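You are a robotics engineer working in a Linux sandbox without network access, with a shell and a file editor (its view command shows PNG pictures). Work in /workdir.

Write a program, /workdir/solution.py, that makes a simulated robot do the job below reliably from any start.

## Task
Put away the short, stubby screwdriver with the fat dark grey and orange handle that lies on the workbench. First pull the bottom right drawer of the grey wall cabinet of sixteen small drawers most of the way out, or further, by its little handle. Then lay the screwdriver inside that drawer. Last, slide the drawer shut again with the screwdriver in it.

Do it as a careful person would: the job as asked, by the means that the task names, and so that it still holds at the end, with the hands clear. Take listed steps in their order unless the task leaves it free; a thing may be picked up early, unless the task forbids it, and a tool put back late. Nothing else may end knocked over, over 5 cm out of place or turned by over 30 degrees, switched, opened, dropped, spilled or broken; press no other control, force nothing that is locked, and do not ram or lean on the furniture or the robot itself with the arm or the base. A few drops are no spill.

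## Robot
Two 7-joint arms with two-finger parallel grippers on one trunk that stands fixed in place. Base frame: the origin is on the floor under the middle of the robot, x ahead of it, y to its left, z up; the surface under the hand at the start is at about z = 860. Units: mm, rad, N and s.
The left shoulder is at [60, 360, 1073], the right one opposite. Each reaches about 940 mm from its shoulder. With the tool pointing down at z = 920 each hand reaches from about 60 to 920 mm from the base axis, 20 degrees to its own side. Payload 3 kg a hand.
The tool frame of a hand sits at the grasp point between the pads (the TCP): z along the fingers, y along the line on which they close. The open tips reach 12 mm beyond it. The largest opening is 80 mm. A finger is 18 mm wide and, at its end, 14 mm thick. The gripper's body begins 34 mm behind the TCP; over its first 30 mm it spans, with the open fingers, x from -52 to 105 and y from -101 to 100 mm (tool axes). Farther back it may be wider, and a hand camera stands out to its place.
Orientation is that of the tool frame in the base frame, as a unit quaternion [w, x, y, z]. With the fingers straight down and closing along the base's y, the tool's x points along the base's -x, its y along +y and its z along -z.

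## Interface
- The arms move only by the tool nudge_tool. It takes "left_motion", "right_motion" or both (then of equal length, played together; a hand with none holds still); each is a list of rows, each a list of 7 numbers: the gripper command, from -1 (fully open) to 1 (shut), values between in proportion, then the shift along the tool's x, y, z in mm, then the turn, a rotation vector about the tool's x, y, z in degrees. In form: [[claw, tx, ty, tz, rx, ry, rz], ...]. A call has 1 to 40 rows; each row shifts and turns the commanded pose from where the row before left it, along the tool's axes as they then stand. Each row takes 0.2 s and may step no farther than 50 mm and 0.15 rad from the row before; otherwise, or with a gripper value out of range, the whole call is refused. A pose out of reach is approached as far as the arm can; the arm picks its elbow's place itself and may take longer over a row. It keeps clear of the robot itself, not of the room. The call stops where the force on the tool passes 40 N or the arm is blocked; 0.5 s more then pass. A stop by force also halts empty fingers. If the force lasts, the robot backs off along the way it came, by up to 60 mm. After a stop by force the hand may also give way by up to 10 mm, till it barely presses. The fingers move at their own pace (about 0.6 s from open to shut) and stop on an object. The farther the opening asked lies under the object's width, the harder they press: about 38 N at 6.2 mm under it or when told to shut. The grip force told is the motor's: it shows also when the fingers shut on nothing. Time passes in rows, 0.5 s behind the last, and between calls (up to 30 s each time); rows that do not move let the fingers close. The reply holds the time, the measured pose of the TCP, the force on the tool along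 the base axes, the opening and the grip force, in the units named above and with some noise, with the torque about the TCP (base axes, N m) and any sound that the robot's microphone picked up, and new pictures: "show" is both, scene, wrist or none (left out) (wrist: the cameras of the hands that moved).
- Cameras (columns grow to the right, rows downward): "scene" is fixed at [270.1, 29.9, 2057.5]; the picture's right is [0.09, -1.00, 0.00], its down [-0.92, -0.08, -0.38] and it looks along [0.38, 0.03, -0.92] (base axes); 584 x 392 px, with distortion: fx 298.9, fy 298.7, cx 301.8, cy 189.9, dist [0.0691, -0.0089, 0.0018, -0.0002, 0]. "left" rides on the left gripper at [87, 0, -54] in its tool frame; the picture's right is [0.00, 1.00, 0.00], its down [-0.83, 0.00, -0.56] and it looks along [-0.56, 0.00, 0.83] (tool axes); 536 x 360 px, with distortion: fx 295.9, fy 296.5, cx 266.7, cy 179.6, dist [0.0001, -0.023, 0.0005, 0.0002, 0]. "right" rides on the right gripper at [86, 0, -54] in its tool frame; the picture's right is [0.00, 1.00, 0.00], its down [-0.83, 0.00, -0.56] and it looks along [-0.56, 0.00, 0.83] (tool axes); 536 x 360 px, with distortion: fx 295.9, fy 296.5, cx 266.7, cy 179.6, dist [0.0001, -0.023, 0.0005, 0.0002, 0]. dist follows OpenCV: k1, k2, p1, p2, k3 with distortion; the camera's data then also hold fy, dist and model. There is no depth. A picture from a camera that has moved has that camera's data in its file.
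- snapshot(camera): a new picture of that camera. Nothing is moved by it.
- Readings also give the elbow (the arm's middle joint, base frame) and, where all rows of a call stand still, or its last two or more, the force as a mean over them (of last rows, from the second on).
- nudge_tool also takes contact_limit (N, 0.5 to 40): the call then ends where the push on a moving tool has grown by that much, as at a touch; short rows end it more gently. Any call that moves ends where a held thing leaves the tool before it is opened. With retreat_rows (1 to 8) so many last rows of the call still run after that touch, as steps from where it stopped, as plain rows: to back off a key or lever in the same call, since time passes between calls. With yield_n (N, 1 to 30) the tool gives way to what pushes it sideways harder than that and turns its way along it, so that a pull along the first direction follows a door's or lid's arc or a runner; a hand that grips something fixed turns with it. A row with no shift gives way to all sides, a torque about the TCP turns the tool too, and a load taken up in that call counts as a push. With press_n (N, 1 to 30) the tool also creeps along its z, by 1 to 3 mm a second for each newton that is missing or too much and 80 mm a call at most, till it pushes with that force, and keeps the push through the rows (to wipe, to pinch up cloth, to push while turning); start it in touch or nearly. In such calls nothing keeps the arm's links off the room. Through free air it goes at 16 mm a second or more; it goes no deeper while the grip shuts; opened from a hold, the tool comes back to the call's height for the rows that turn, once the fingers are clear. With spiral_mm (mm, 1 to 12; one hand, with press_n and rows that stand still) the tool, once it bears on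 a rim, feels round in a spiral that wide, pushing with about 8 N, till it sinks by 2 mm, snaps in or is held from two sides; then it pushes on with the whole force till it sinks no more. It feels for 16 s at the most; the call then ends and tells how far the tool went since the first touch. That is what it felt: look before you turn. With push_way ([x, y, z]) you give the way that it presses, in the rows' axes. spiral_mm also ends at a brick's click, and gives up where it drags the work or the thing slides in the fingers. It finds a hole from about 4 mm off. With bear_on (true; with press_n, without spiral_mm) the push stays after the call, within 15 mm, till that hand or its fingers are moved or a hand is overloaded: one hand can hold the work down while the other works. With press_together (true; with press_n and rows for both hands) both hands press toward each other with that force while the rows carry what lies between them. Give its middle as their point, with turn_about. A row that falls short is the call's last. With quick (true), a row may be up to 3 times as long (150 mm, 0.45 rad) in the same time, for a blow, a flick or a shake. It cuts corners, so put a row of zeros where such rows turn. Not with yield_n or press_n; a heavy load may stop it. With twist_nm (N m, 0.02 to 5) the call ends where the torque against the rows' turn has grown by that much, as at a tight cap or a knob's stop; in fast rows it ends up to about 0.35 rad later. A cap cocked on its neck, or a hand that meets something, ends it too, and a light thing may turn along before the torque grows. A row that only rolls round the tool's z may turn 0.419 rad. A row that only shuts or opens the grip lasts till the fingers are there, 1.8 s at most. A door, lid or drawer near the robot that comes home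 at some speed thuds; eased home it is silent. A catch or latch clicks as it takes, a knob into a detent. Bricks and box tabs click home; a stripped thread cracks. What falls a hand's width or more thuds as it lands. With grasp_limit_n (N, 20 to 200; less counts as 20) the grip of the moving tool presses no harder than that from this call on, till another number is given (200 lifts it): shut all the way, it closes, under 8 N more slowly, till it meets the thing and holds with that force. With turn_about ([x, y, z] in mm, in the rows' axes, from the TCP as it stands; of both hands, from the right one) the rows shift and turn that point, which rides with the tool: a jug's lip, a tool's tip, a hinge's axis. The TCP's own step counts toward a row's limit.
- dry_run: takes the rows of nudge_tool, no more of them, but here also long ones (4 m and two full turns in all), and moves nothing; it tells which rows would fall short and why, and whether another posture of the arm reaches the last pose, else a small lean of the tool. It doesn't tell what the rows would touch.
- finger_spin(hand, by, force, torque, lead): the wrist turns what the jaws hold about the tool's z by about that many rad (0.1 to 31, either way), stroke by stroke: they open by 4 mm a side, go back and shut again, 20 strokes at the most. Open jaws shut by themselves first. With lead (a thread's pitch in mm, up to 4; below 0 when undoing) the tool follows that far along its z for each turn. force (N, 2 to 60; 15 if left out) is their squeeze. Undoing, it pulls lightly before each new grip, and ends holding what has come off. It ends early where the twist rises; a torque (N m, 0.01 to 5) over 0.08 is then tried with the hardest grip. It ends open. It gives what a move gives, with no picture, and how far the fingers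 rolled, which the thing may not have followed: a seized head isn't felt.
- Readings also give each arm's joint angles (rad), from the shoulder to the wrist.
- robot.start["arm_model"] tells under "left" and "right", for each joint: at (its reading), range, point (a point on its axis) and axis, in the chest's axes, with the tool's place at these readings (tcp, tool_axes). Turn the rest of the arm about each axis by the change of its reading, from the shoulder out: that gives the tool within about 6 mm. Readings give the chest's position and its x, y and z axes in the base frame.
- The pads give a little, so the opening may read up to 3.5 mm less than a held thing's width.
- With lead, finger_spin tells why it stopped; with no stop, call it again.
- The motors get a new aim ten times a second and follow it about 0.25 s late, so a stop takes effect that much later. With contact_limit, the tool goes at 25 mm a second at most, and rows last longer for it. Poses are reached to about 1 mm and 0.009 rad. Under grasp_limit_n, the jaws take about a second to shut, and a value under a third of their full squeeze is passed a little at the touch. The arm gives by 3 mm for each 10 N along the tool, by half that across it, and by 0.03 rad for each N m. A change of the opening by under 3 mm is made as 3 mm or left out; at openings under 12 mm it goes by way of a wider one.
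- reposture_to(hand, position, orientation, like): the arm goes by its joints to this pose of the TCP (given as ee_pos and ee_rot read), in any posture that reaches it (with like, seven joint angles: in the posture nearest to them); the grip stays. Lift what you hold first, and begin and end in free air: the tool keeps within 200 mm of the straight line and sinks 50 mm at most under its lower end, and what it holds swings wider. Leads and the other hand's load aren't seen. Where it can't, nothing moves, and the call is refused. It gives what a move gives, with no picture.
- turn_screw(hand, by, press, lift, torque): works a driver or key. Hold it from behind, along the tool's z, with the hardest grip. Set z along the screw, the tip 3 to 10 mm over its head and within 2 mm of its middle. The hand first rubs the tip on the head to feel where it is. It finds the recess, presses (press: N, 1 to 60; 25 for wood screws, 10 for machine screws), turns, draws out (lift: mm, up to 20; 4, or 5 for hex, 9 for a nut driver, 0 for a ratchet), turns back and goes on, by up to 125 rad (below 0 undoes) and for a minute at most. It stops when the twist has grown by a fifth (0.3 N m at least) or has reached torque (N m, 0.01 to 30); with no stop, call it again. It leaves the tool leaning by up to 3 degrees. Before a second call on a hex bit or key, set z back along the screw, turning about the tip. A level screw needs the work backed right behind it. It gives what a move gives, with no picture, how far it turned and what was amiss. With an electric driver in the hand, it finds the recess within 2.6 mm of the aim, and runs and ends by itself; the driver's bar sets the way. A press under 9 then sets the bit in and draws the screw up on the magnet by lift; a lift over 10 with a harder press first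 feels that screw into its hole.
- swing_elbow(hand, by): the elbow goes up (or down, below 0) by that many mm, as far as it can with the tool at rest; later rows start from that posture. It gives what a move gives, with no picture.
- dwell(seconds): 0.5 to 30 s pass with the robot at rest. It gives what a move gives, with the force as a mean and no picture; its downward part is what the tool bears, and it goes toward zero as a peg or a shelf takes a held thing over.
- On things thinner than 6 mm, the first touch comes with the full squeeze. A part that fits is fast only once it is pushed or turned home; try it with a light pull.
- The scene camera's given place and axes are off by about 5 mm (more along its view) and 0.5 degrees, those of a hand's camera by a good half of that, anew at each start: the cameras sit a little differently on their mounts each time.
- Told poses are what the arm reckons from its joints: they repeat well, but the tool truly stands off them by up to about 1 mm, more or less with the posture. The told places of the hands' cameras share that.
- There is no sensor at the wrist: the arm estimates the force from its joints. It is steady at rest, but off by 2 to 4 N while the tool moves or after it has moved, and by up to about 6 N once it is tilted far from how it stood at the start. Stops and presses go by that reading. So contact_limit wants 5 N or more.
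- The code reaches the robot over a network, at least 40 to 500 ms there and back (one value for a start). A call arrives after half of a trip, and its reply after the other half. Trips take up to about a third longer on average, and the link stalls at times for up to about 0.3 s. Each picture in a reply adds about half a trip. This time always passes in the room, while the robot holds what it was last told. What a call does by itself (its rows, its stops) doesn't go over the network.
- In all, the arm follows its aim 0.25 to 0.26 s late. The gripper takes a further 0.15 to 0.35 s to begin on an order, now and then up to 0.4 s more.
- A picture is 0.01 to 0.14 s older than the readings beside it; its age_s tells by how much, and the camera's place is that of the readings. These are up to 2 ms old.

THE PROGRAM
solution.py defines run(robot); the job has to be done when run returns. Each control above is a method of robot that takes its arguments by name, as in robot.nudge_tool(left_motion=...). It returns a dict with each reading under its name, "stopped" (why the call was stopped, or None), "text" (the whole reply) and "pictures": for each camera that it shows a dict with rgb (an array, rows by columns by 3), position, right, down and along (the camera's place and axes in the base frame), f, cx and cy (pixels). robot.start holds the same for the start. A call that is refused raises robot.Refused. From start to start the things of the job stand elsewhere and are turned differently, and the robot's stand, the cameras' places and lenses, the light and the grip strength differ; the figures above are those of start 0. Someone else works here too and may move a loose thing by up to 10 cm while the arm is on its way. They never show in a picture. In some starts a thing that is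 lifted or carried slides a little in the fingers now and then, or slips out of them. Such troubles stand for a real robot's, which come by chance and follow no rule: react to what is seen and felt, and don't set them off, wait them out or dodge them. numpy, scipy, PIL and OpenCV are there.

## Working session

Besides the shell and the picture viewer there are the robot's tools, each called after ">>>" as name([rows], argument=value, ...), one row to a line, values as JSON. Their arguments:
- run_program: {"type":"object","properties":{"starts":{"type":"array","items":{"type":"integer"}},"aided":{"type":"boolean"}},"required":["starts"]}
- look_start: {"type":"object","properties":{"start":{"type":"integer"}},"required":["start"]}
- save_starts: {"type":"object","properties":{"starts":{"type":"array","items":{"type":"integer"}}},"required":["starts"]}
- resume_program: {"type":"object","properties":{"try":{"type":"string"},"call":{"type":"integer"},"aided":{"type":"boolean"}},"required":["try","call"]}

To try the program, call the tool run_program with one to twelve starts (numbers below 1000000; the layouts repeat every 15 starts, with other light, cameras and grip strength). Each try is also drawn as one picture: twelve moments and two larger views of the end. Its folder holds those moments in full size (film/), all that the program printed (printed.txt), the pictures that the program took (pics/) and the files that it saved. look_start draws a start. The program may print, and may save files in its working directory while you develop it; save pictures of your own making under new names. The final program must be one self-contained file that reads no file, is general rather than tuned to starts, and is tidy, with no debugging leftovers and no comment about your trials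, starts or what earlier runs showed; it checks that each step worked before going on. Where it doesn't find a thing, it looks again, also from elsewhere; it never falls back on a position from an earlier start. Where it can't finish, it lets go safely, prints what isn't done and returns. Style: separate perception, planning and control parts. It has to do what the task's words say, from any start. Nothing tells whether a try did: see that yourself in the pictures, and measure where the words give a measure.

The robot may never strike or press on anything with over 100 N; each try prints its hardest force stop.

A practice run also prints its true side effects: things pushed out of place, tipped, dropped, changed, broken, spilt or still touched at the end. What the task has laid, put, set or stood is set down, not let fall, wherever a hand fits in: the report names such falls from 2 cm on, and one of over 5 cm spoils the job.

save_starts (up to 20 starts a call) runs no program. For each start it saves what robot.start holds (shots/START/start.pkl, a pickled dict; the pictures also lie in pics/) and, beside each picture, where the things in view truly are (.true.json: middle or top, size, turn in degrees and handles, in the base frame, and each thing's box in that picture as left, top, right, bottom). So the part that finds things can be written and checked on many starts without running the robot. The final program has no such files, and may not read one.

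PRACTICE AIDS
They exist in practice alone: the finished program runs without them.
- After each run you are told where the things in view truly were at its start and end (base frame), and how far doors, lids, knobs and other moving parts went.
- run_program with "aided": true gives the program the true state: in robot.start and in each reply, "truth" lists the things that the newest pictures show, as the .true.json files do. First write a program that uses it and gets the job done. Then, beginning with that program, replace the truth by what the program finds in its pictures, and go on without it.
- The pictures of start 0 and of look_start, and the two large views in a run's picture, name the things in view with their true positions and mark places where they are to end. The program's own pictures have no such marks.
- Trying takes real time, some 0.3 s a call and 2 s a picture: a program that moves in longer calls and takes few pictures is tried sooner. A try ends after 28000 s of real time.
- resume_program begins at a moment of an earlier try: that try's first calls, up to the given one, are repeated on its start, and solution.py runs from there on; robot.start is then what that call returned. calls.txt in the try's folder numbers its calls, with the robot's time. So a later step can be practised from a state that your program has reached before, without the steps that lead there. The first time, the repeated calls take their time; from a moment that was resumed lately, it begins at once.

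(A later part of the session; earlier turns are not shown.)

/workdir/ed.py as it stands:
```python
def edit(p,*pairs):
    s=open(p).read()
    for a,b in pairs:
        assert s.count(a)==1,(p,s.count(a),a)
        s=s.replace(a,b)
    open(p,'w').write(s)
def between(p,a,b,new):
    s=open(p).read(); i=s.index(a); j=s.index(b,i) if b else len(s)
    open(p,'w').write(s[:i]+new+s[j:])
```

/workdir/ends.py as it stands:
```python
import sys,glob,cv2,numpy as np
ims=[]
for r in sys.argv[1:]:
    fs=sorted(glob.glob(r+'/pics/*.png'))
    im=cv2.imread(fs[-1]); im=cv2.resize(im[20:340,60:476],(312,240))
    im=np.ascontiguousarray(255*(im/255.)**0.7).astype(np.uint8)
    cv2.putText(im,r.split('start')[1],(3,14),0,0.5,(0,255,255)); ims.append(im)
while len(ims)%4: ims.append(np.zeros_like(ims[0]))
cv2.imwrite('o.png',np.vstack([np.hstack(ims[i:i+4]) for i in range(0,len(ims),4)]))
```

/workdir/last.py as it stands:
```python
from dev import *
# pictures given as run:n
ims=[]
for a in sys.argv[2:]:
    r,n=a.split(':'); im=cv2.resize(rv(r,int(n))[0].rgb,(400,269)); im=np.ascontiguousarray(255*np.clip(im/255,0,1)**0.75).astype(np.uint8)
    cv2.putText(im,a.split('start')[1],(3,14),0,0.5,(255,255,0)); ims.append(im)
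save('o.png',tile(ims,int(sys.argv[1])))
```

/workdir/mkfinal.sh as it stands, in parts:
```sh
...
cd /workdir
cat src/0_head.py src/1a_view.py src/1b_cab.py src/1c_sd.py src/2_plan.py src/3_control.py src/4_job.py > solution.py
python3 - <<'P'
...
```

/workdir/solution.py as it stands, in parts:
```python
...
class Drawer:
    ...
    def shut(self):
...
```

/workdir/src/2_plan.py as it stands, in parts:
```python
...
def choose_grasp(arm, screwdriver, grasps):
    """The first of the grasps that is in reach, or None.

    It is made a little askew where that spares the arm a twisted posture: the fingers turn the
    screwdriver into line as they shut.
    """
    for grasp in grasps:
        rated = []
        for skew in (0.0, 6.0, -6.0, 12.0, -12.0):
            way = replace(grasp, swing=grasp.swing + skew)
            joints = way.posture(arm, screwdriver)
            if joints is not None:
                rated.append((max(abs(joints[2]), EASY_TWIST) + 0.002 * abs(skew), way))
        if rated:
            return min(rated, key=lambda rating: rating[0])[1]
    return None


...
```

>>> run_program(starts=[472739,314,74], aided=true)

```text
start 472739: the program ran to its end; ended at 145 s after 71 calls; force stops 0; side effects: none; picture: runs/032_start472739/film.png
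truly, at the start (base frame, mm): bottom right small parts cabinet drawer middle [964.0, -56.0, 1199.0], slid to 0.0 (shut 0.0, open 125.0); stubby screwdriver middle [352.0, -31.0, 872.0], turned -89.0 degrees; bottom right small parts cabinet drawer inside top [965.0, -56.0, 1182.0], turned -90.0 degrees
truly, at the end (base frame, mm): bottom right small parts cabinet drawer middle [964.0, -56.0, 1199.0], slid to -0.0 (shut 0.0, open 125.0); bottom right small parts cabinet drawer inside top [965.0, -56.0, 1182.0], turned -90.0 degrees; big screwdriver middle [255.0, 492.0, 896.0], turned -172.0 degrees; oak chisel middle [288.0, 566.0, 901.0], turned 21.0 degrees; orange pliers middle [312.0, 594.0, 899.0], turned -155.0 degrees; orange pliers handle middle [294.0, 594.0, 898.0], turned to 0.0 degrees (shut 0.0, open 28.0); maroon screwdriver middle [276.0, 512.0, 889.0], turned -172.0 degrees; rusty bolster middle [312.0, 626.0, 906.0], turned 178.0 degrees; ash tool handle middle [165.0, 583.0, 890.0], turned -81.0 degrees; split chisel handle middle [215.0, 521.0, 884.0], turned 6.0 degrees; long chisel middle [298.0, 492.0, 887.0], turned 180.0 degrees; striped screwdriver middle [157.0, 707.0, 930.0], turned 175.0 degrees
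truly, parts that move: bottom right small parts cabinet drawer slides from 0 (shut) to 125 (open) mm: 0 at the start, 0 to 124.8 on the way, -0 at the end; right screw turns from -1080 (shut) to 0 (open) degrees: 0 at the start, 0 to 0 on the way, 0 at the end; left screw turns from -1080 (shut) to 0 (open) degrees: -1080 at the start, -1080 to -1080 on the way, -1080 at the end; second right small parts cabinet drawer slides from 0 (shut) to 125 (open) mm: 0 at the start, 0 to 0 on the way, 0 at the end; top right small parts cabinet drawer slides from 0 (shut) to 125 (open) mm: 0 at the start, 0 to 0 on the way, 0 at the end; third right small parts cabinet drawer slides from 0 (shut) to 125 (open) mm: 0 at the start, 0 to 0 on the way, 0 at the end; second third small parts cabinet drawer slides from 0 (shut) to 125 (open) mm: 0 at the start, 0 to 0 on the way, 0 at the end; top third small parts cabinet drawer slides from 0 (shut) to 125 (open) mm: 0 at the start, 0 to 0 on the way, 0 at the end
Done: the screwdriver is in the shut drawer.

start 314: the program ran to its end; ended at 162 s after 71 calls; force stops 1, the hardest at 40 N; side effects: none; picture: runs/032_start314/film.png
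truly, at the start (base frame, mm): bottom right small parts cabinet drawer middle [964.0, -55.0, 1199.0], slid to 0.0 (shut 0.0, open 125.0); stubby screwdriver middle [352.0, -31.0, 872.0], turned -89.0 degrees; bottom right small parts cabinet drawer inside top [966.0, -55.0, 1182.0], turned -90.0 degrees
truly, at the end (base frame, mm): bottom right small parts cabinet drawer middle [964.0, -55.0, 1199.0], slid to -0.0 (shut 0.0, open 125.0)
truly, parts that move: bottom right small parts cabinet drawer slides from 0 (shut) to 125 (open) mm: 0 at the start, 0 to 124.8 on the way, -0 at the end; right screw turns from -1080 (shut) to 0 (open) degrees: 0 at the start, 0 to 0 on the way, 0 at the end; left screw turns from -1080 (shut) to 0 (open) degrees: -1080 at the start, -1080 to -1080 on the way, -1080 at the end; second right small parts cabinet drawer slides from 0 (shut) to 125 (open) mm: 0 at the start, 0 to 0 on the way, 0 at the end; top right small parts cabinet drawer slides from 0 (shut) to 125 (open) mm: 0 at the start, 0 to 0 on the way, 0 at the end; third right small parts cabinet drawer slides from 0 (shut) to 125 (open) mm: 0 at the start, 0 to 0 on the way, 0 at the end; second third small parts cabinet drawer slides from 0 (shut) to 125 (open) mm: 0 at the start, 0 to 0 on the way, 0 at the end; top third small parts cabinet drawer slides from 0 (shut) to 125 (open) mm: 0 at the start, 0 to 0 on the way, 0 at the end
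Done: the screwdriver is in the shut drawer.

start 74: the program ran to its end; ended at 157 s after 72 calls; force stops 0; side effects: none; picture: runs/032_start74/film.png
truly, at the start (base frame, mm): bottom right small parts cabinet drawer middle [964.0, -55.0, 1199.0], slid to 0.0 (shut 0.0, open 125.0); stubby screwdriver middle [352.0, -31.0, 872.0], turned -89.0 degrees; bottom right small parts cabinet drawer inside top [966.0, -55.0, 1182.0], turned -90.0 degrees
truly, at the end (base frame, mm): bottom right small parts cabinet drawer middle [964.0, -55.0, 1199.0], slid to -0.0 (shut 0.0, open 125.0); bottom right small parts cabinet drawer inside top [966.0, -55.0, 1182.0], turned -90.0 degrees; big screwdriver middle [255.0, 492.0, 896.0], turned -172.0 degrees; oak chisel middle [288.0, 566.0, 901.0], turned 21.0 degrees; orange pliers middle [311.0, 594.0, 899.0], turned -155.0 degrees; maroon screwdriver middle [276.0, 512.0, 889.0], turned -172.0 degrees; orange pliers handle middle [294.0, 594.0, 898.0], turned to 0.0 degrees (shut 0.0, open 28.0); rusty bolster middle [312.0, 626.0, 906.0], turned 178.0 degrees; ash tool handle middle [165.0, 583.0, 890.0], turned -81.0 degrees; split chisel handle middle [215.0, 521.0, 884.0], turned 6.0 degrees; long chisel middle [298.0, 492.0, 887.0], turned 180.0 degrees; striped screwdriver middle [157.0, 707.0, 930.0], turned 175.0 degrees
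truly, parts that move: bottom right small parts cabinet drawer slides from 0 (shut) to 125 (open) mm: 0 at the start, 0 to 124.8 on the way, -0 at the end; right screw turns from -1080 (shut) to 0 (open) degrees: 0 at the start, 0 to 0 on the way, 0 at the end; left screw turns from -1080 (shut) to 0 (open) degrees: -1080 at the start, -1080 to -1080 on the way, -1080 at the end; orange pliers handle turns from 0 (shut) to 28 (open) degrees: 0 at the start, 0 to 0 on the way, 0 at the end; second right small parts cabinet drawer slides from 0 (shut) to 125 (open) mm: 0 at the start, 0 to 0 on the way, 0 at the end; top right small parts cabinet drawer slides from 0 (shut) to 125 (open) mm: 0 at the start, 0 to 0 on the way, 0 at the end; third right small parts cabinet drawer slides from 0 (shut) to 125 (open) mm: 0 at the start, 0 to 0 on the way, 0 at the end; second third small parts cabinet drawer slides from 0 (shut) to 125 (open) mm: 0 at the start, 0 to 0 on the way, 0 at the end
Done: the screwdriver is in the shut drawer.
```

```bash
cd /workdir; ./ev.sh runs/032_*; grep -B1 "passed its" runs/032_start314/log.txt | cut -c1-150; grep -A9 "picture d08" runs/032_start472739/log.txt | cut -c1-130; python3 last.py 4 032_start472739:8 032_start472739:9 032_start472739:10 032_start472739:14 032_start74:8 032_start74:9 032_start314:9 032_start314:14 2>&1 | tail -1
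```

```text
314: STOP:stopped in row 11 (right hand): the force on the tool p sh0.83 pu124.70 se(352,-1,-89,0.93) si(350,-1,-88,0.93) si(351,-1,-89,0.93) dn-0.6 h(w0 31,4,-2° 0.94) h(w0 33,3,-2° 0.93) h(w0 32,4,-2° 0.92) or0.33 sh9.30 or0.31
472739: sh1.66 pu124.70 se(350,-0,-91,0.89) si(350,0,-89,0.88) si(351,-0,-89,0.88) dn-1.1 h(w0 33,4,-3° 0.87) h(w0 33,4,-3° 0.89) h(w0 33,4,-2° 0.91) or0.31 sh-0.10 or0.32
74: sh0.67 pu124.70 se(352,-1,-90,0.96) si(350,-1,-88,0.93) si(351,-1,-88,0.93) dn-0.8 h(w0 31,3,-3° 0.94) h(w0 33,3,-2° 0.93) h(w0 33,2,-2° 0.94) or0.33 sh3.20 or0.32
t=40.4 r move -> True at=[ 870.3  -56.4 1212.8] err=[-0.22 -0.56  0.12] F=[1.3, 2.6, 0.8] w=18.4  
t=43.3 r move -> False at=[ 877.7  -56.1 1213. ] err=[0. 0. 0.] F=[0.3, 0.9, 3.7] w=18.4 stopped in row 11 (right hand): the force on the tool passed 
   # picture d08
   # sight [350.95  -0.15 875.  ] -89 0.88
t=77.2 r jaws -> 37.7 at=[351.6 -31.7 949.9] err=[0.36 0.04 0.26] F=[0.6, -0.9, 0.9] w=37.7  
t=77.9 r move -> True at=[352.4 -33.1 949.7] err=[ 0.57 -0.72  0.06] F=[0.8, 0.4, 1.3] w=37.7  
t=79.7 r move -> True at=[351.9 -32.3 919.2] err=[ 0.07  0.08 -0.44] F=[0.1, 0.2, 0.1] w=37.7  
t=84.4 r move -> True at=[352.1 -32.7 878.9] err=[ 0.27 -0.32 -0.74] F=[0.8, -0.3, 0.7] w=37.7  
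t=86.3 r move -> True at=[351.7 -32.8 873.5] err=[-0.13 -0.42 -1.14] F=[-0.1, -0.5, -0.6] w=37.7  
   # down [-0.13 -0.42 -1.14]
t=87.5 r jaws -> 22.3 at=[351.8 -32.8 873.5] err=[-0.03 -0.42 -1.14] F=[-0.1, 0.2, -0.6] w=22.3  
   # picture d09
```

View /workdir/o.png

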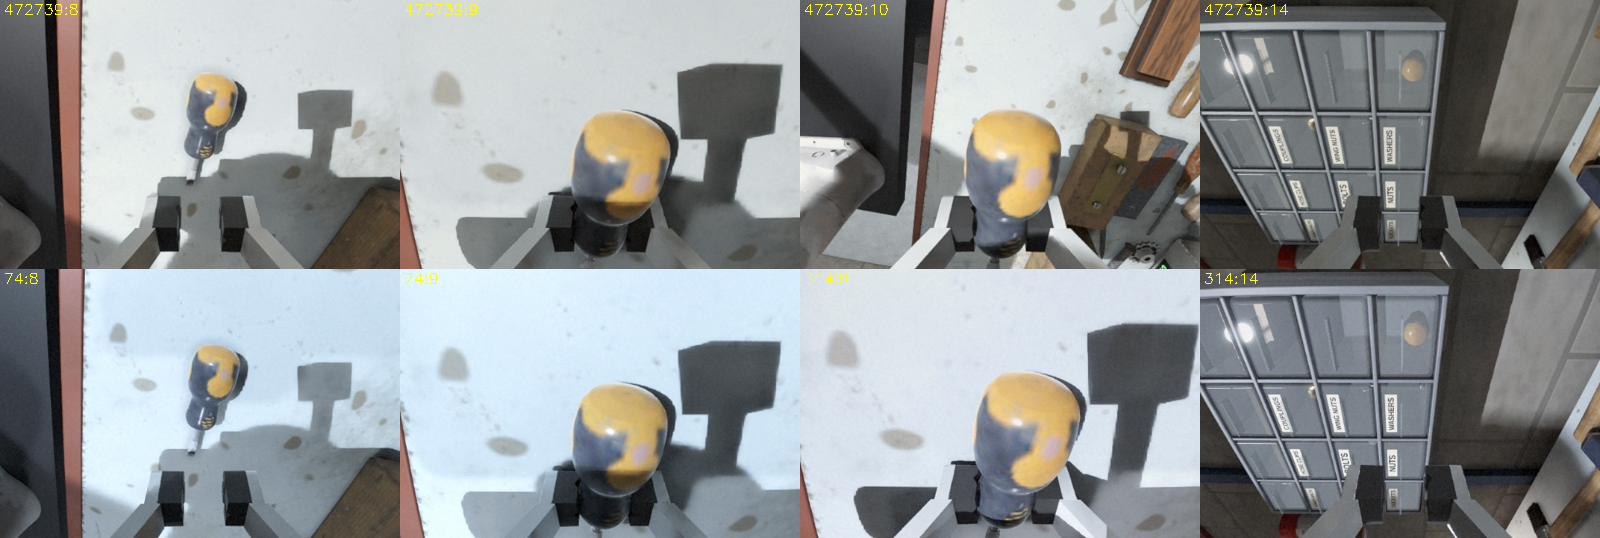

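```bash
cd /workdir; grep -h "# shut" runs/032_*/log.txt; python3 - <<'E'
from ed import *
edit('src/2_plan.py',('''    It is made a little askew where that spares the arm a twisted posture: the fingers turn the
    screwdriver into line as they shut.
''','''    It is made a little askew where that spares the arm a twisted posture; the grip then turns
    the screwdriver nearly into line.
'''))
E
./mkfinal.sh; cp solution.py final_b.py; md5sum solution.py; grep -cE "note\(|truth|imwrite" solution.py
```

```text
   # shut 0.8250006401247738
   # shut 9.297197904167831e-05
   # shut 1.664801893778888
   # shut -0.10046174812093156
   # shut 0.6653248752986602
   # shut 3.197442310920451e-14
unused: ['run']
undefined: ['trouble']
long: [] lines 1422
757a67c3212a613332206977781a5484  solution.py
0
```

>>> run_program(starts=[627330,266101,744197,367443,796699,693740,941466,842242,742343,655974,921685,536051])

```text
start 627330: the program ran to its end; ended at 176 s after 71 calls; force stops 0; side effects: none; picture: runs/033_start627330/film.png
truly, at the start (base frame, mm): bottom right small parts cabinet drawer middle [964.0, -56.0, 1199.0], slid to 0.0 (shut 0.0, open 125.0); stubby screwdriver middle [448.0, 187.0, 872.0], turned -21.0 degrees; bottom right small parts cabinet drawer inside top [965.0, -56.0, 1182.0], turned -90.0 degrees
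truly, at the end (base frame, mm): bottom right small parts cabinet drawer middle [964.0, -56.0, 1199.0], slid to -0.0 (shut 0.0, open 125.0); bottom right small parts cabinet drawer inside top [965.0, -56.0, 1182.0], turned -90.0 degrees; big screwdriver middle [255.0, 492.0, 896.0], turned -172.0 degrees; oak chisel middle [288.0, 566.0, 901.0], turned 21.0 degrees; orange pliers middle [312.0, 594.0, 899.0], turned -155.0 degrees; orange pliers handle middle [294.0, 594.0, 898.0], turned to 0.0 degrees (shut 0.0, open 28.0); maroon screwdriver middle [276.0, 512.0, 889.0], turned -172.0 degrees; rusty bolster middle [312.0, 626.0, 906.0], turned 178.0 degrees; ash tool handle middle [165.0, 583.0, 890.0], turned -81.0 degrees; split chisel handle middle [215.0, 521.0, 884.0], turned 6.0 degrees; long chisel middle [298.0, 492.0, 887.0], turned 180.0 degrees
truly, parts that move: bottom right small parts cabinet drawer slides from 0 (shut) to 125 (open) mm: 0 at the start, 0 to 124.8 on the way, -0 at the end; right screw turns from -1080 (shut) to 0 (open) degrees: 0 at the start, 0 to 0 on the way, 0 at the end; left screw turns from -1080 (shut) to 0 (open) degrees: -1080 at the start, -1080 to -1080 on the way, -1080 at the end; orange pliers handle turns from 0 (shut) to 28 (open) degrees: 0 at the start, 0 to 0 on the way, 0 at the end; second right small parts cabinet drawer slides from 0 (shut) to 125 (open) mm: 0 at the start, 0 to 0 on the way, 0 at the end; top right small parts cabinet drawer slides from 0 (shut) to 125 (open) mm: 0 at the start, 0 to 0 on the way, 0 at the end; third right small parts cabinet drawer slides from 0 (shut) to 125 (open) mm: 0 at the start, 0 to 0 on the way, 0 at the end; second third small parts cabinet drawer slides from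 0 (shut) to 125 (open) mm: 0 at the start, 0 to 0 on the way, 0 at the end
Done: the screwdriver is in the shut drawer.

start 266101: the program ran to its end; ended at 180 s after 73 calls; force stops 0; side effects: none; picture: runs/033_start266101/film.png
truly, at the start (base frame, mm): bottom right small parts cabinet drawer middle [1014.0, 94.0, 1199.0], slid to 0.0 (shut 0.0, open 125.0); stubby screwdriver middle [437.0, 189.0, 872.0], turned 156.0 degrees; bottom right small parts cabinet drawer inside top [1016.0, 94.0, 1182.0], turned -90.0 degrees
truly, at the end (base frame, mm): bottom right small parts cabinet drawer middle [1014.0, 94.0, 1199.0], slid to -0.0 (shut 0.0, open 125.0); stubby screwdriver middle [1007.0, 94.0, 1193.0], turned 1.0 degrees; bottom right small parts cabinet drawer inside top [1016.0, 94.0, 1182.0], turned -90.0 degrees
truly, parts that move: bottom right small parts cabinet drawer slides from 0 (shut) to 125 (open) mm: 0 at the start, 0 to 124.8 on the way, -0 at the end; second third small parts cabinet drawer slides from 0 (shut) to 125 (open) mm: 0 at the start, 0 to 0 on the way, 0 at the end; top third small parts cabinet drawer slides from 0 (shut) to 125 (open) mm: 0 at the start, 0 to 0 on the way, 0 at the end; second second small parts cabinet drawer slides from 0 (shut) to 125 (open) mm: 0 at the start, 0 to 0 on the way, 0 at the end; top second small parts cabinet drawer slides from 0 (shut) to 125 (open) mm: 0 at the start, 0 to 0 on the way, 0 at the end; third third small parts cabinet drawer slides from 0 (shut) to 125 (open) mm: 0 at the start, 0 to 0 on the way, 0 at the end; third second small parts cabinet drawer slides from 0 (shut) to 125 (open) mm: 0 at the start, 0 to 0 on the way, 0 at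 the end; second right small parts cabinet drawer slides from 0 (shut) to 125 (open) mm: 0 at the start, 0 to 0 on the way, 0 at the end
Done: the screwdriver is in the shut drawer.

start 744197: the program ran to its end; ended at 154 s after 70 calls; force stops 0; side effects: none; picture: runs/033_start744197/film.png
truly, at the start (base frame, mm): bottom right small parts cabinet drawer middle [964.0, 44.0, 1199.0], slid to 0.0 (shut 0.0, open 125.0); stubby screwdriver middle [303.0, 3.0, 872.0], turned 159.0 degrees; bottom right small parts cabinet drawer inside top [966.0, 44.0, 1182.0], turned -90.0 degrees
truly, at the end (base frame, mm): bottom right small parts cabinet drawer middle [964.0, 44.0, 1199.0], slid to -0.0 (shut 0.0, open 125.0); stubby screwdriver middle [965.0, 45.0, 1193.0], turned -3.0 degrees; bottom right small parts cabinet drawer inside top [966.0, 44.0, 1182.0], turned -90.0 degrees; big screwdriver middle [255.0, 592.0, 896.0], turned -172.0 degrees
truly, parts that move: bottom right small parts cabinet drawer slides from 0 (shut) to 125 (open) mm: 0 at the start, 0 to 124.8 on the way, -0 at the end; right screw turns from -1080 (shut) to 0 (open) degrees: 0 at the start, 0 to 0 on the way, 0 at the end; second third small parts cabinet drawer slides from 0 (shut) to 125 (open) mm: 0 at the start, 0 to 0 on the way, 0 at the end; top third small parts cabinet drawer slides from 0 (shut) to 125 (open) mm: 0 at the start, 0 to 0 on the way, 0 at the end; second second small parts cabinet drawer slides from 0 (shut) to 125 (open) mm: 0 at the start, 0 to 0 on the way, 0 at the end; top second small parts cabinet drawer slides from 0 (shut) to 125 (open) mm: 0 at the start, 0 to 0 on the way, 0 at the end; third third small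 parts cabinet drawer slides from 0 (shut) to 125 (open) mm: 0 at the start, 0 to 0 on the way, 0 at the end; third second small parts cabinet drawer slides from 0 (shut) to 125 (open) mm: 0 at the start, 0 to 0 on the way, 0 at the end
Done: the screwdriver is in the shut drawer.

start 367443: the program ran to its end; ended at 155 s after 71 calls; force stops 0; side effects: none; picture: runs/033_start367443/film.png
truly, at the start (base frame, mm): bottom right small parts cabinet drawer middle [914.0, 94.0, 1199.0], slid to 0.0 (shut 0.0, open 125.0); stubby screwdriver middle [365.0, 255.0, 872.0], turned -15.0 degrees; bottom right small parts cabinet drawer inside top [916.0, 94.0, 1182.0], turned -90.0 degrees
truly, at the end (base frame, mm): bottom right small parts cabinet drawer middle [914.0, 94.0, 1199.0], slid to -0.0 (shut 0.0, open 125.0); stubby screwdriver middle [907.0, 95.0, 1193.0], turned -1.0 degrees; bottom right small parts cabinet drawer inside top [916.0, 94.0, 1182.0], turned -90.0 degrees
truly, parts that move: bottom right small parts cabinet drawer slides from 0 (shut) to 125 (open) mm: 0 at the start, 0 to 124.8 on the way, -0 at the end; second third small parts cabinet drawer slides from 0 (shut) to 125 (open) mm: 0 at the start, 0 to 0 on the way, 0 at the end; third third small parts cabinet drawer slides from 0 (shut) to 125 (open) mm: 0 at the start, 0 to 0 on the way, 0 at the end; top third small parts cabinet drawer slides from 0 (shut) to 125 (open) mm: 0 at the start, 0 to 0 on the way, 0 at the end; second second small parts cabinet drawer slides from 0 (shut) to 125 (open) mm: 0 at the start, 0 to 0 on the way, 0 at the end; third second small parts cabinet drawer slides from 0 (shut) to 125 (open) mm: 0 at the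 start, 0 to 0 on the way, 0 at the end; second right small parts cabinet drawer slides from 0 (shut) to 125 (open) mm: 0 at the start, 0 to 0 on the way, 0 at the end; third right small parts cabinet drawer slides from 0 (shut) to 125 (open) mm: 0 at the start, 0 to 0 on the way, 0 at the end
Done: the screwdriver is in the shut drawer.

start 796699: the program ran to its end; ended at 157 s after 72 calls; force stops 0; side effects: none; picture: runs/033_start796699/film.png
truly, at the start (base frame, mm): bottom right small parts cabinet drawer middle [914.0, 94.0, 1199.0], slid to 0.0 (shut 0.0, open 125.0); stubby screwdriver middle [362.0, 342.0, 872.0], turned 25.0 degrees; bottom right small parts cabinet drawer inside top [916.0, 94.0, 1182.0], turned -90.0 degrees
truly, at the end (base frame, mm): bottom right small parts cabinet drawer middle [914.0, 94.0, 1199.0], slid to -0.0 (shut 0.0, open 125.0); stubby screwdriver middle [911.0, 95.0, 1193.0], turned 0.0 degrees; bottom right small parts cabinet drawer inside top [916.0, 94.0, 1182.0], turned -90.0 degrees; big screwdriver middle [205.0, 642.0, 896.0], turned -172.0 degrees
truly, parts that move: bottom right small parts cabinet drawer slides from 0 (shut) to 125 (open) mm: 0 at the start, 0 to 124.8 on the way, -0 at the end; second third small parts cabinet drawer slides from 0 (shut) to 125 (open) mm: 0 at the start, 0 to 0 on the way, 0 at the end; third third small parts cabinet drawer slides from 0 (shut) to 125 (open) mm: 0 at the start, 0 to 0 on the way, 0 at the end; top third small parts cabinet drawer slides from 0 (shut) to 125 (open) mm: 0 at the start, 0 to 0 on the way, 0 at the end; second second small parts cabinet drawer slides from 0 (shut) to 125 (open) mm: 0 at the start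, 0 to 0 on the way, 0 at the end; third second small parts cabinet drawer slides from 0 (shut) to 125 (open) mm: 0 at the start, 0 to 0 on the way, 0 at the end; second right small parts cabinet drawer slides from 0 (shut) to 125 (open) mm: 0 at the start, 0 to 0 on the way, 0 at the end; third right small parts cabinet drawer slides from 0 (shut) to 125 (open) mm: 0 at the start, 0 to 0 on the way, 0 at the end
Done: the screwdriver is in the shut drawer.

start 693740: the program ran to its end; ended at 142 s after 71 calls; force stops 0; side effects: none; picture: runs/033_start693740/film.png
truly, at the start (base frame, mm): bottom right small parts cabinet drawer middle [964.0, 44.0, 1199.0], slid to 0.0 (shut 0.0, open 125.0); stubby screwdriver middle [310.0, -60.0, 872.0], turned 0.0 degrees; bottom right small parts cabinet drawer inside top [966.0, 44.0, 1182.0], turned -90.0 degrees
truly, at the end (base frame, mm): bottom right small parts cabinet drawer middle [964.0, 44.0, 1199.0], slid to -0.0 (shut 0.0, open 125.0); stubby screwdriver middle [963.0, 44.0, 1193.0], turned 1.0 degrees; bottom right small parts cabinet drawer inside top [966.0, 44.0, 1182.0], turned -90.0 degrees; big screwdriver middle [255.0, 592.0, 896.0], turned -172.0 degrees
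truly, parts that move: bottom right small parts cabinet drawer slides from 0 (shut) to 125 (open) mm: 0 at the start, 0 to 124.8 on the way, -0 at the end; right screw turns from -1080 (shut) to 0 (open) degrees: 0 at the start, 0 to 0 on the way, 0 at the end; second third small parts cabinet drawer slides from 0 (shut) to 125 (open) mm: 0 at the start, 0 to 0 on the way, 0 at the end; top third small parts cabinet drawer slides from 0 (shut) to 125 (open) mm: 0 at the start, 0 to 0 on the way, 0 at the end; second second small parts cabinet drawer slides from 0 (shut) to 125 (open) mm: 0 at the start, 0 to 0 on the way, 0 at the end; third third small parts cabinet drawer slides from 0 (shut) to 125 (open) mm: 0 at the start, 0 to 0 on the way, 0 at the end; top second small parts cabinet drawer slides from 0 (shut) to 125 (open) mm: 0 at the start, 0 to 0 on the way, 0 at the end; third second small parts cabinet drawer slides from 0 (shut) to 125 (open) mm: 0 at the start, 0 to 0 on the way, 0 at the end
Done: the screwdriver is in the shut drawer.

start 941466: the program ran to its end; ended at 148 s after 71 calls; force stops 0; side effects: none; picture: runs/033_start941466/film.png
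truly, at the start (base frame, mm): bottom right small parts cabinet drawer middle [964.0, -6.0, 1199.0], slid to 0.0 (shut 0.0, open 125.0); stubby screwdriver middle [449.0, -140.0, 872.0], turned -72.0 degrees; bottom right small parts cabinet drawer inside top [965.0, -6.0, 1182.0], turned -90.0 degrees
truly, at the end (base frame, mm): bottom right small parts cabinet drawer middle [964.0, -6.0, 1199.0], slid to -0.0 (shut 0.0, open 125.0); bottom right small parts cabinet drawer inside top [965.0, -6.0, 1182.0], turned -90.0 degrees
truly, parts that move: bottom right small parts cabinet drawer slides from 0 (shut) to 125 (open) mm: 0 at the start, 0 to 124.8 on the way, -0 at the end; right screw turns from -1080 (shut) to 0 (open) degrees: 0 at the start, 0 to 0 on the way, 0 at the end; left screw turns from -1080 (shut) to 0 (open) degrees: -1080 at the start, -1080 to -1080 on the way, -1080 at the end; second right small parts cabinet drawer slides from 0 (shut) to 125 (open) mm: 0 at the start, 0 to 0 on the way, 0 at the end; top right small parts cabinet drawer slides from 0 (shut) to 125 (open) mm: 0 at the start, 0 to 0 on the way, 0 at the end; third right small parts cabinet drawer slides from 0 (shut) to 125 (open) mm: 0 at the start, 0 to 0 on the way, 0 at the end; second third small parts cabinet drawer slides from 0 (shut) to 125 (open) mm: 0 at the start, 0 to 0 on the way, 0 at the end; top third small parts cabinet drawer slides from 0 (shut) to 125 (open) mm: 0 at the start, 0 to 0 on the way, 0 at the end
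Done: the screwdriver is in the shut drawer.

start 842242: the program ran to its end; ended at 164 s after 70 calls; force stops 0; side effects: none; picture: runs/033_start842242/film.png
truly, at the start (base frame, mm): bottom right small parts cabinet drawer middle [964.0, 45.0, 1199.0], slid to 0.0 (shut 0.0, open 125.0); stubby screwdriver middle [391.0, -47.0, 872.0], turned -10.0 degrees; bottom right small parts cabinet drawer inside top [966.0, 45.0, 1182.0], turned -90.0 degrees
truly, at the end (base frame, mm): bottom right small parts cabinet drawer middle [964.0, 45.0, 1199.0], slid to -0.0 (shut 0.0, open 125.0); stubby screwdriver middle [956.0, 43.0, 1193.0], turned 0.0 degrees
truly, parts that move: bottom right small parts cabinet drawer slides from 0 (shut) to 125 (open) mm: 0 at the start, 0 to 124.8 on the way, -0 at the end; right screw turns from -1080 (shut) to 0 (open) degrees: 0 at the start, 0 to 0 on the way, 0 at the end; second third small parts cabinet drawer slides from 0 (shut) to 125 (open) mm: 0 at the start, 0 to 0 on the way, 0 at the end; top third small parts cabinet drawer slides from 0 (shut) to 125 (open) mm: 0 at the start, 0 to 0 on the way, 0 at the end; second second small parts cabinet drawer slides from 0 (shut) to 125 (open) mm: 0 at the start, 0 to 0 on the way, 0 at the end; top second small parts cabinet drawer slides from 0 (shut) to 125 (open) mm: 0 at the start, 0 to 0 on the way, 0 at the end; third third small parts cabinet drawer slides from 0 (shut) to 125 (open) mm: 0 at the start, 0 to 0 on the way, 0 at the end; third second small parts cabinet drawer slides from 0 (shut) to 125 (open) mm: 0 at the start, 0 to 0 on the way, 0 at the end
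Done: the screwdriver is in the shut drawer.

start 742343: the program ran to its end; ended at 171 s after 71 calls; force stops 0; side effects: none; picture: runs/033_start742343/film.png
truly, at the start (base frame, mm): bottom right small parts cabinet drawer middle [964.0, 45.0, 1199.0], slid to 0.0 (shut 0.0, open 125.0); stubby screwdriver middle [301.0, -13.0, 872.0], turned -161.0 degrees; bottom right small parts cabinet drawer inside top [966.0, 45.0, 1182.0], turned -90.0 degrees
truly, at the end (base frame, mm): bottom right small parts cabinet drawer middle [964.0, 45.0, 1199.0], slid to -0.0 (shut 0.0, open 125.0); stubby screwdriver middle [960.0, 44.0, 1193.0], turned 1.0 degrees
truly, parts that move: bottom right small parts cabinet drawer slides from 0 (shut) to 125 (open) mm: 0 at the start, 0 to 124.8 on the way, -0 at the end; right screw turns from -1080 (shut) to 0 (open) degrees: 0 at the start, 0 to 0 on the way, 0 at the end; second third small parts cabinet drawer slides from 0 (shut) to 125 (open) mm: 0 at the start, 0 to 0 on the way, 0 at the end; top third small parts cabinet drawer slides from 0 (shut) to 125 (open) mm: 0 at the start, 0 to 0 on the way, 0 at the end; second second small parts cabinet drawer slides from 0 (shut) to 125 (open) mm: 0 at the start, 0 to 0 on the way, 0 at the end; top second small parts cabinet drawer slides from 0 (shut) to 125 (open) mm: 0 at the start, 0 to 0 on the way, 0 at the end; third third small parts cabinet drawer slides from 0 (shut) to 125 (open) mm: 0 at the start, 0 to 0 on the way, 0 at the end; third second small parts cabinet drawer slides from 0 (shut) to 125 (open) mm: 0 at the start, 0 to 0 on the way, 0 at the end
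Done: the screwdriver is in the shut drawer.

start 655974: the program ran to its end; ended at 177 s after 71 calls; force stops 0; side effects: none; picture: runs/033_start655974/film.png
truly, at the start (base frame, mm): bottom right small parts cabinet drawer middle [1014.0, 44.0, 1199.0], slid to 0.0 (shut 0.0, open 125.0); stubby screwdriver middle [320.0, -121.0, 872.0], turned -74.0 degrees; bottom right small parts cabinet drawer inside top [1016.0, 44.0, 1182.0], turned -90.0 degrees
truly, at the end (base frame, mm): bottom right small parts cabinet drawer middle [1014.0, 44.0, 1199.0], slid to -0.0 (shut 0.0, open 125.0); stubby screwdriver middle [1010.0, 44.0, 1193.0], turned -2.0 degrees
truly, parts that move: bottom right small parts cabinet drawer slides from 0 (shut) to 125 (open) mm: 0 at the start, 0 to 124.8 on the way, -0 at the end; right screw turns from -1080 (shut) to 0 (open) degrees: 0 at the start, 0 to 0 on the way, 0 at the end; second third small parts cabinet drawer slides from 0 (shut) to 125 (open) mm: 0 at the start, 0 to 0 on the way, 0 at the end; top third small parts cabinet drawer slides from 0 (shut) to 125 (open) mm: 0 at the start, 0 to 0 on the way, 0 at the end; second second small parts cabinet drawer slides from 0 (shut) to 125 (open) mm: 0 at the start, 0 to 0 on the way, 0 at the end; third third small parts cabinet drawer slides from 0 (shut) to 125 (open) mm: 0 at the start, 0 to 0 on the way, 0 at the end; top second small parts cabinet drawer slides from 0 (shut) to 125 (open) mm: 0 at the start, 0 to 0 on the way, 0 at the end; third second small parts cabinet drawer slides from 0 (shut) to 125 (open) mm: 0 at the start, 0 to 0 on the way, 0 at the end
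Done: the screwdriver is in the shut drawer.

start 921685: the program ran to its end; ended at 167 s after 71 calls; force stops 0; side effects: none; picture: runs/033_start921685/film.png
truly, at the start (base frame, mm): bottom right small parts cabinet drawer middle [964.0, 45.0, 1199.0], slid to 0.0 (shut 0.0, open 125.0); stubby screwdriver middle [373.0, -87.0, 872.0], turned 4.0 degrees
truly, at the end (base frame, mm): bottom right small parts cabinet drawer middle [964.0, 45.0, 1199.0], slid to -0.0 (shut 0.0, open 125.0); stubby screwdriver middle [959.0, 44.0, 1193.0], turned 1.0 degrees; bottom right small parts cabinet drawer inside top [966.0, 45.0, 1182.0], turned -90.0 degrees
truly, parts that move: bottom right small parts cabinet drawer slides from 0 (shut) to 125 (open) mm: 0 at the start, 0 to 124.8 on the way, -0 at the end; right screw turns from -1080 (shut) to 0 (open) degrees: 0 at the start, 0 to 0 on the way, 0 at the end; second third small parts cabinet drawer slides from 0 (shut) to 125 (open) mm: 0 at the start, 0 to 0 on the way, 0 at the end; top third small parts cabinet drawer slides from 0 (shut) to 125 (open) mm: 0 at the start, 0 to 0 on the way, 0 at the end; second second small parts cabinet drawer slides from 0 (shut) to 125 (open) mm: 0 at the start, 0 to 0 on the way, 0 at the end; top second small parts cabinet drawer slides from 0 (shut) to 125 (open) mm: 0 at the start, 0 to 0 on the way, 0 at the end; third third small parts cabinet drawer slides from 0 (shut) to 125 (open) mm: 0 at the start, 0 to 0 on the way, 0 at the end; third second small parts cabinet drawer slides from 0 (shut) to 125 (open) mm: 0 at the start, 0 to 0 on the way, 0 at the end
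Done: the screwdriver is in the shut drawer.

start 536051: the program ran to its end; ended at 155 s after 70 calls; force stops 0; side effects: none; picture: runs/033_start536051/film.png
truly, at the start (base frame, mm): bottom right small parts cabinet drawer middle [964.0, 44.0, 1199.0], slid to 0.0 (shut 0.0, open 125.0); stubby screwdriver middle [370.0, 133.0, 872.0], turned 20.0 degrees; bottom right small parts cabinet drawer inside top [966.0, 44.0, 1182.0], turned -90.0 degrees
truly, at the end (base frame, mm): bottom right small parts cabinet drawer middle [964.0, 44.0, 1199.0], slid to -0.0 (shut 0.0, open 125.0); stubby screwdriver middle [957.0, 43.0, 1193.0], turned 2.0 degrees; bottom right small parts cabinet drawer inside top [966.0, 44.0, 1182.0], turned -90.0 degrees; big screwdriver middle [255.0, 592.0, 896.0], turned -172.0 degrees
truly, parts that move: bottom right small parts cabinet drawer slides from 0 (shut) to 125 (open) mm: 0 at the start, 0 to 124.8 on the way, -0 at the end; right screw turns from -1080 (shut) to 0 (open) degrees: 0 at the start, 0 to 0 on the way, 0 at the end; second third small parts cabinet drawer slides from 0 (shut) to 125 (open) mm: 0 at the start, 0 to 0 on the way, 0 at the end; top third small parts cabinet drawer slides from 0 (shut) to 125 (open) mm: 0 at the start, 0 to 0 on the way, 0 at the end; second second small parts cabinet drawer slides from 0 (shut) to 125 (open) mm: 0 at the start, 0 to 0 on the way, 0 at the end; third third small parts cabinet drawer slides from 0 (shut) to 125 (open) mm: 0 at the start, 0 to 0 on the way, 0 at the end; top second small parts cabinet drawer slides from 0 (shut) to 125 (open) mm: 0 at the start, 0 to 0 on the way, 0 at the end; third second small parts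 cabinet drawer slides from 0 (shut) to 125 (open) mm: 0 at the start, 0 to 0 on the way, 0 at the end
Done: the screwdriver is in the shut drawer.
```

>>> run_program(starts=[150012,450013,600014,750029])

```text
start 150012: the program ran to its end; ended at 168 s after 71 calls; force stops 0; side effects: none; picture: runs/034_start150012/film.png
truly, at the start (base frame, mm): bottom right small parts cabinet drawer middle [964.0, -6.0, 1199.0], slid to 0.0 (shut 0.0, open 125.0); stubby screwdriver middle [337.0, 149.0, 872.0], turned 26.0 degrees; bottom right small parts cabinet drawer inside top [965.0, -6.0, 1182.0], turned -90.0 degrees
truly, at the end (base frame, mm): bottom right small parts cabinet drawer middle [964.0, -6.0, 1199.0], slid to -0.0 (shut 0.0, open 125.0)
truly, parts that move: bottom right small parts cabinet drawer slides from 0 (shut) to 125 (open) mm: 0 at the start, 0 to 124.8 on the way, -0 at the end; right screw turns from -1080 (shut) to 0 (open) degrees: 0 at the start, 0 to 0 on the way, 0 at the end; left screw turns from -1080 (shut) to 0 (open) degrees: -1080 at the start, -1080 to -1080 on the way, -1080 at the end; second right small parts cabinet drawer slides from 0 (shut) to 125 (open) mm: 0 at the start, 0 to 0 on the way, 0 at the end; top right small parts cabinet drawer slides from 0 (shut) to 125 (open) mm: 0 at the start, 0 to 0 on the way, 0 at the end; third right small parts cabinet drawer slides from 0 (shut) to 125 (open) mm: 0 at the start, 0 to 0 on the way, 0 at the end; second third small parts cabinet drawer slides from 0 (shut) to 125 (open) mm: 0 at the start, 0 to 0 on the way, 0 at the end; top third small parts cabinet drawer slides from 0 (shut) to 125 (open) mm: 0 at the start, 0 to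 0 on the way, 0 at the end
Done: the screwdriver is in the shut drawer.

start 450013: the program ran to its end; ended at 168 s after 71 calls; force stops 0; side effects: none; picture: runs/034_start450013/film.png
truly, at the start (base frame, mm): bottom right small parts cabinet drawer middle [964.0, -55.0, 1199.0], slid to 0.0 (shut 0.0, open 125.0); stubby screwdriver middle [349.0, 60.0, 872.0], turned 43.0 degrees
truly, at the end (base frame, mm): bottom right small parts cabinet drawer middle [964.0, -55.0, 1199.0], slid to -0.0 (shut 0.0, open 125.0); bottom right small parts cabinet drawer inside top [966.0, -55.0, 1182.0], turned -90.0 degrees; big screwdriver middle [255.0, 492.0, 896.0], turned -172.0 degrees; oak chisel middle [288.0, 566.0, 901.0], turned 21.0 degrees; orange pliers middle [311.0, 594.0, 899.0], turned -155.0 degrees; maroon screwdriver middle [276.0, 512.0, 889.0], turned -172.0 degrees; rusty bolster middle [312.0, 626.0, 906.0], turned 178.0 degrees; ash tool handle middle [165.0, 583.0, 890.0], turned -81.0 degrees; split chisel handle middle [215.0, 521.0, 884.0], turned 6.0 degrees; long chisel middle [298.0, 492.0, 887.0], turned 180.0 degrees
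truly, parts that move: bottom right small parts cabinet drawer slides from 0 (shut) to 125 (open) mm: 0 at the start, 0 to 124.8 on the way, -0 at the end; right screw turns from -1080 (shut) to 0 (open) degrees: 0 at the start, 0 to 0 on the way, 0 at the end; left screw turns from -1080 (shut) to 0 (open) degrees: -1080 at the start, -1080 to -1080 on the way, -1080 at the end; second right small parts cabinet drawer slides from 0 (shut) to 125 (open) mm: 0 at the start, 0 to 0 on the way, 0 at the end; top right small parts cabinet drawer slides from 0 (shut) to 125 (open) mm: 0 at the start, 0 to 0 on the way, 0 at the end; third right small parts cabinet drawer slides from 0 (shut) to 125 (open) mm: 0 at the start, 0 to 0 on the way, 0 at the end; second third small parts cabinet drawer slides from 0 (shut) to 125 (open) mm: 0 at the start, 0 to 0 on the way, 0 at the end; top third small parts cabinet drawer slides from 0 (shut) to 125 (open) mm: 0 at the start, 0 to 0 on the way, 0 at the end
Done: the screwdriver is in the shut drawer.

start 600014: the program ran to its end; ended at 150 s after 71 calls; force stops 0; side effects: none; picture: runs/034_start600014/film.png
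truly, at the start (base frame, mm): bottom right small parts cabinet drawer middle [964.0, -55.0, 1199.0], slid to 0.0 (shut 0.0, open 125.0); stubby screwdriver middle [352.0, -31.0, 872.0], turned -89.0 degrees
truly, at the end (base frame, mm): bottom right small parts cabinet drawer middle [964.0, -55.0, 1199.0], slid to -0.0 (shut 0.0, open 125.0); bottom right small parts cabinet drawer inside top [966.0, -55.0, 1182.0], turned -90.0 degrees
truly, parts that move: bottom right small parts cabinet drawer slides from 0 (shut) to 125 (open) mm: 0 at the start, 0 to 124.8 on the way, -0 at the end; right screw turns from -1080 (shut) to 0 (open) degrees: 0 at the start, 0 to 0 on the way, 0 at the end; left screw turns from -1080 (shut) to 0 (open) degrees: -1080 at the start, -1080 to -1080 on the way, -1080 at the end; second right small parts cabinet drawer slides from 0 (shut) to 125 (open) mm: 0 at the start, 0 to 0 on the way, 0 at the end; top right small parts cabinet drawer slides from 0 (shut) to 125 (open) mm: 0 at the start, 0 to 0 on the way, 0 at the end; third right small parts cabinet drawer slides from 0 (shut) to 125 (open) mm: 0 at the start, 0 to 0 on the way, 0 at the end; second third small parts cabinet drawer slides from 0 (shut) to 125 (open) mm: 0 at the start, 0 to 0 on the way, 0 at the end; top third small parts cabinet drawer slides from 0 (shut) to 125 (open) mm: 0 at the start, 0 to 0 on the way, 0 at the end
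Done: the screwdriver is in the shut drawer.

start 750029: the program ran to its end; ended at 161 s after 71 calls; force stops 0; side effects: none; picture: runs/034_start750029/film.png
truly, at the start (base frame, mm): bottom right small parts cabinet drawer middle [964.0, -56.0, 1199.0], slid to 0.0 (shut 0.0, open 125.0); stubby screwdriver middle [352.0, -31.0, 872.0], turned -89.0 degrees; bottom right small parts cabinet drawer inside top [965.0, -56.0, 1182.0], turned -90.0 degrees
truly, at the end (base frame, mm): bottom right small parts cabinet drawer middle [964.0, -56.0, 1199.0], slid to -0.0 (shut 0.0, open 125.0); bottom right small parts cabinet drawer inside top [965.0, -56.0, 1182.0], turned -90.0 degrees; big screwdriver middle [255.0, 492.0, 896.0], turned -172.0 degrees; oak chisel middle [288.0, 566.0, 901.0], turned 21.0 degrees; orange pliers middle [312.0, 594.0, 899.0], turned -155.0 degrees; maroon screwdriver middle [276.0, 512.0, 889.0], turned -172.0 degrees; orange pliers handle middle [294.0, 594.0, 898.0], turned to 0.0 degrees (shut 0.0, open 28.0); rusty bolster middle [312.0, 626.0, 906.0], turned 178.0 degrees; ash tool handle middle [165.0, 583.0, 890.0], turned -81.0 degrees; split chisel handle middle [215.0, 521.0, 884.0], turned 6.0 degrees; long chisel middle [298.0, 492.0, 887.0], turned 180.0 degrees
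truly, parts that move: bottom right small parts cabinet drawer slides from 0 (shut) to 125 (open) mm: 0 at the start, 0 to 124.8 on the way, -0 at the end; right screw turns from -1080 (shut) to 0 (open) degrees: 0 at the start, 0 to 0 on the way, 0 at the end; left screw turns from -1080 (shut) to 0 (open) degrees: -1080 at the start, -1080 to -1080 on the way, -1080 at the end; orange pliers handle turns from 0 (shut) to 28 (open) degrees: 0 at the start, 0 to 0 on the way, 0 at the end; second right small parts cabinet drawer slides from 0 (shut) to 125 (open) mm: 0 at the start, 0 to 0 on the way, 0 at the end; top right small parts cabinet drawer slides from 0 (shut) to 125 (open) mm: 0 at the start, 0 to 0 on the way, 0 at the end; third right small parts cabinet drawer slides from 0 (shut) to 125 (open) mm: 0 at the start, 0 to 0 on the way, 0 at the end; second third small parts cabinet drawer slides from 0 (shut) to 125 (open) mm: 0 at the start, 0 to 0 on the way, 0 at the end
Done: the screwdriver is in the shut drawer.
```

```bash
cd /workdir; python3 ends.py runs/033_* runs/034_*; md5sum solution.py final_b.py
```

```text
757a67c3212a613332206977781a5484  solution.py
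757a67c3212a613332206977781a5484  final_b.py
```

View /workdir/o.png

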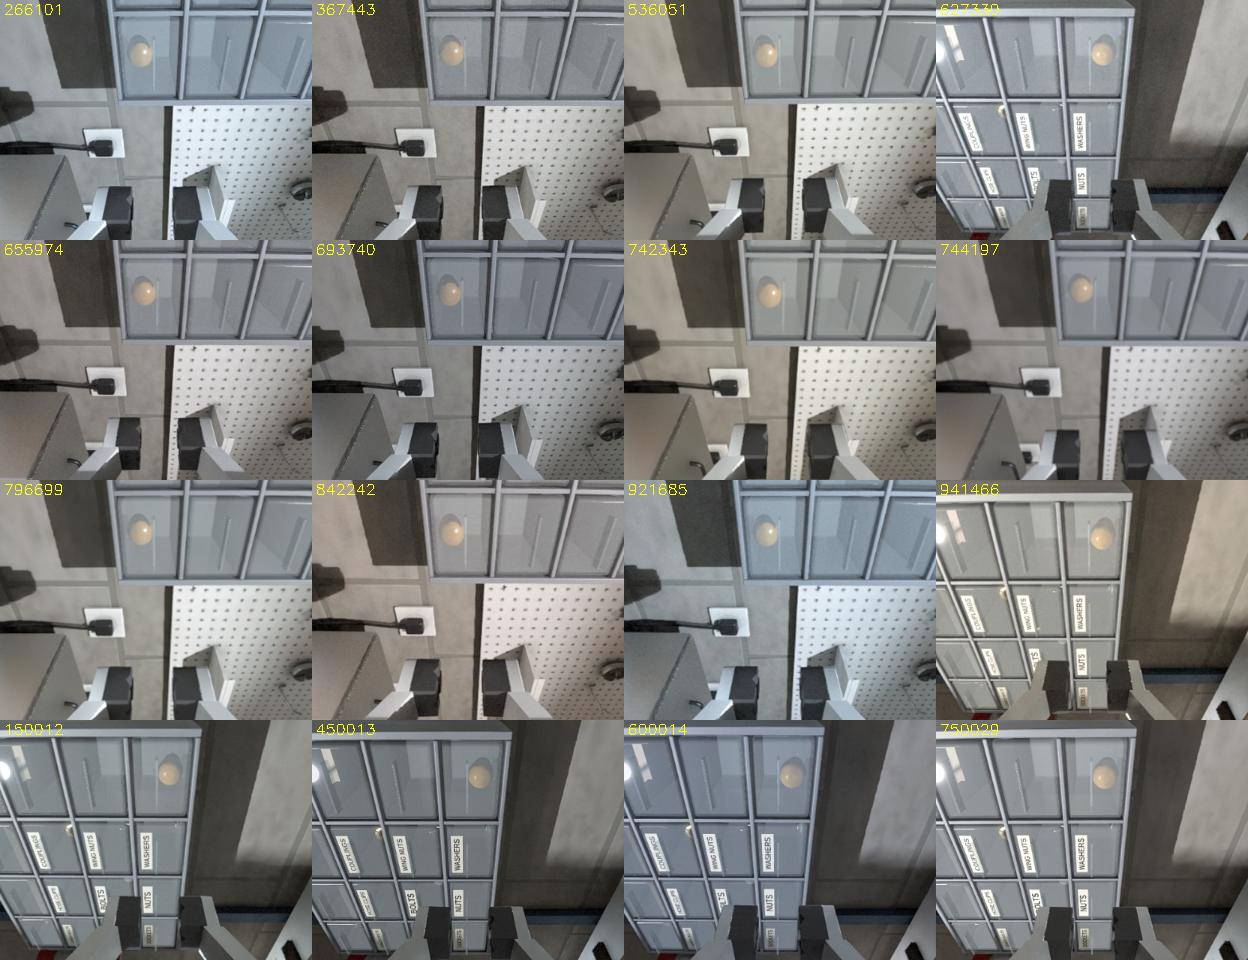

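```bash
cd /workdir && md5sum solution.py final_b.py && python3 -m py_compile solution.py && echo compiles && wc -l solution.py && grep -nE "open\(|pickle|imread|imwrite|truth|np\.load|np\.save" solution.py || echo "no file access or truth use"
```

```text
757a67c3212a613332206977781a5484  solution.py
757a67c3212a613332206977781a5484  final_b.py
compiles
1422 solution.py
1175:    def open(self):
1411:        drawer.open()
```

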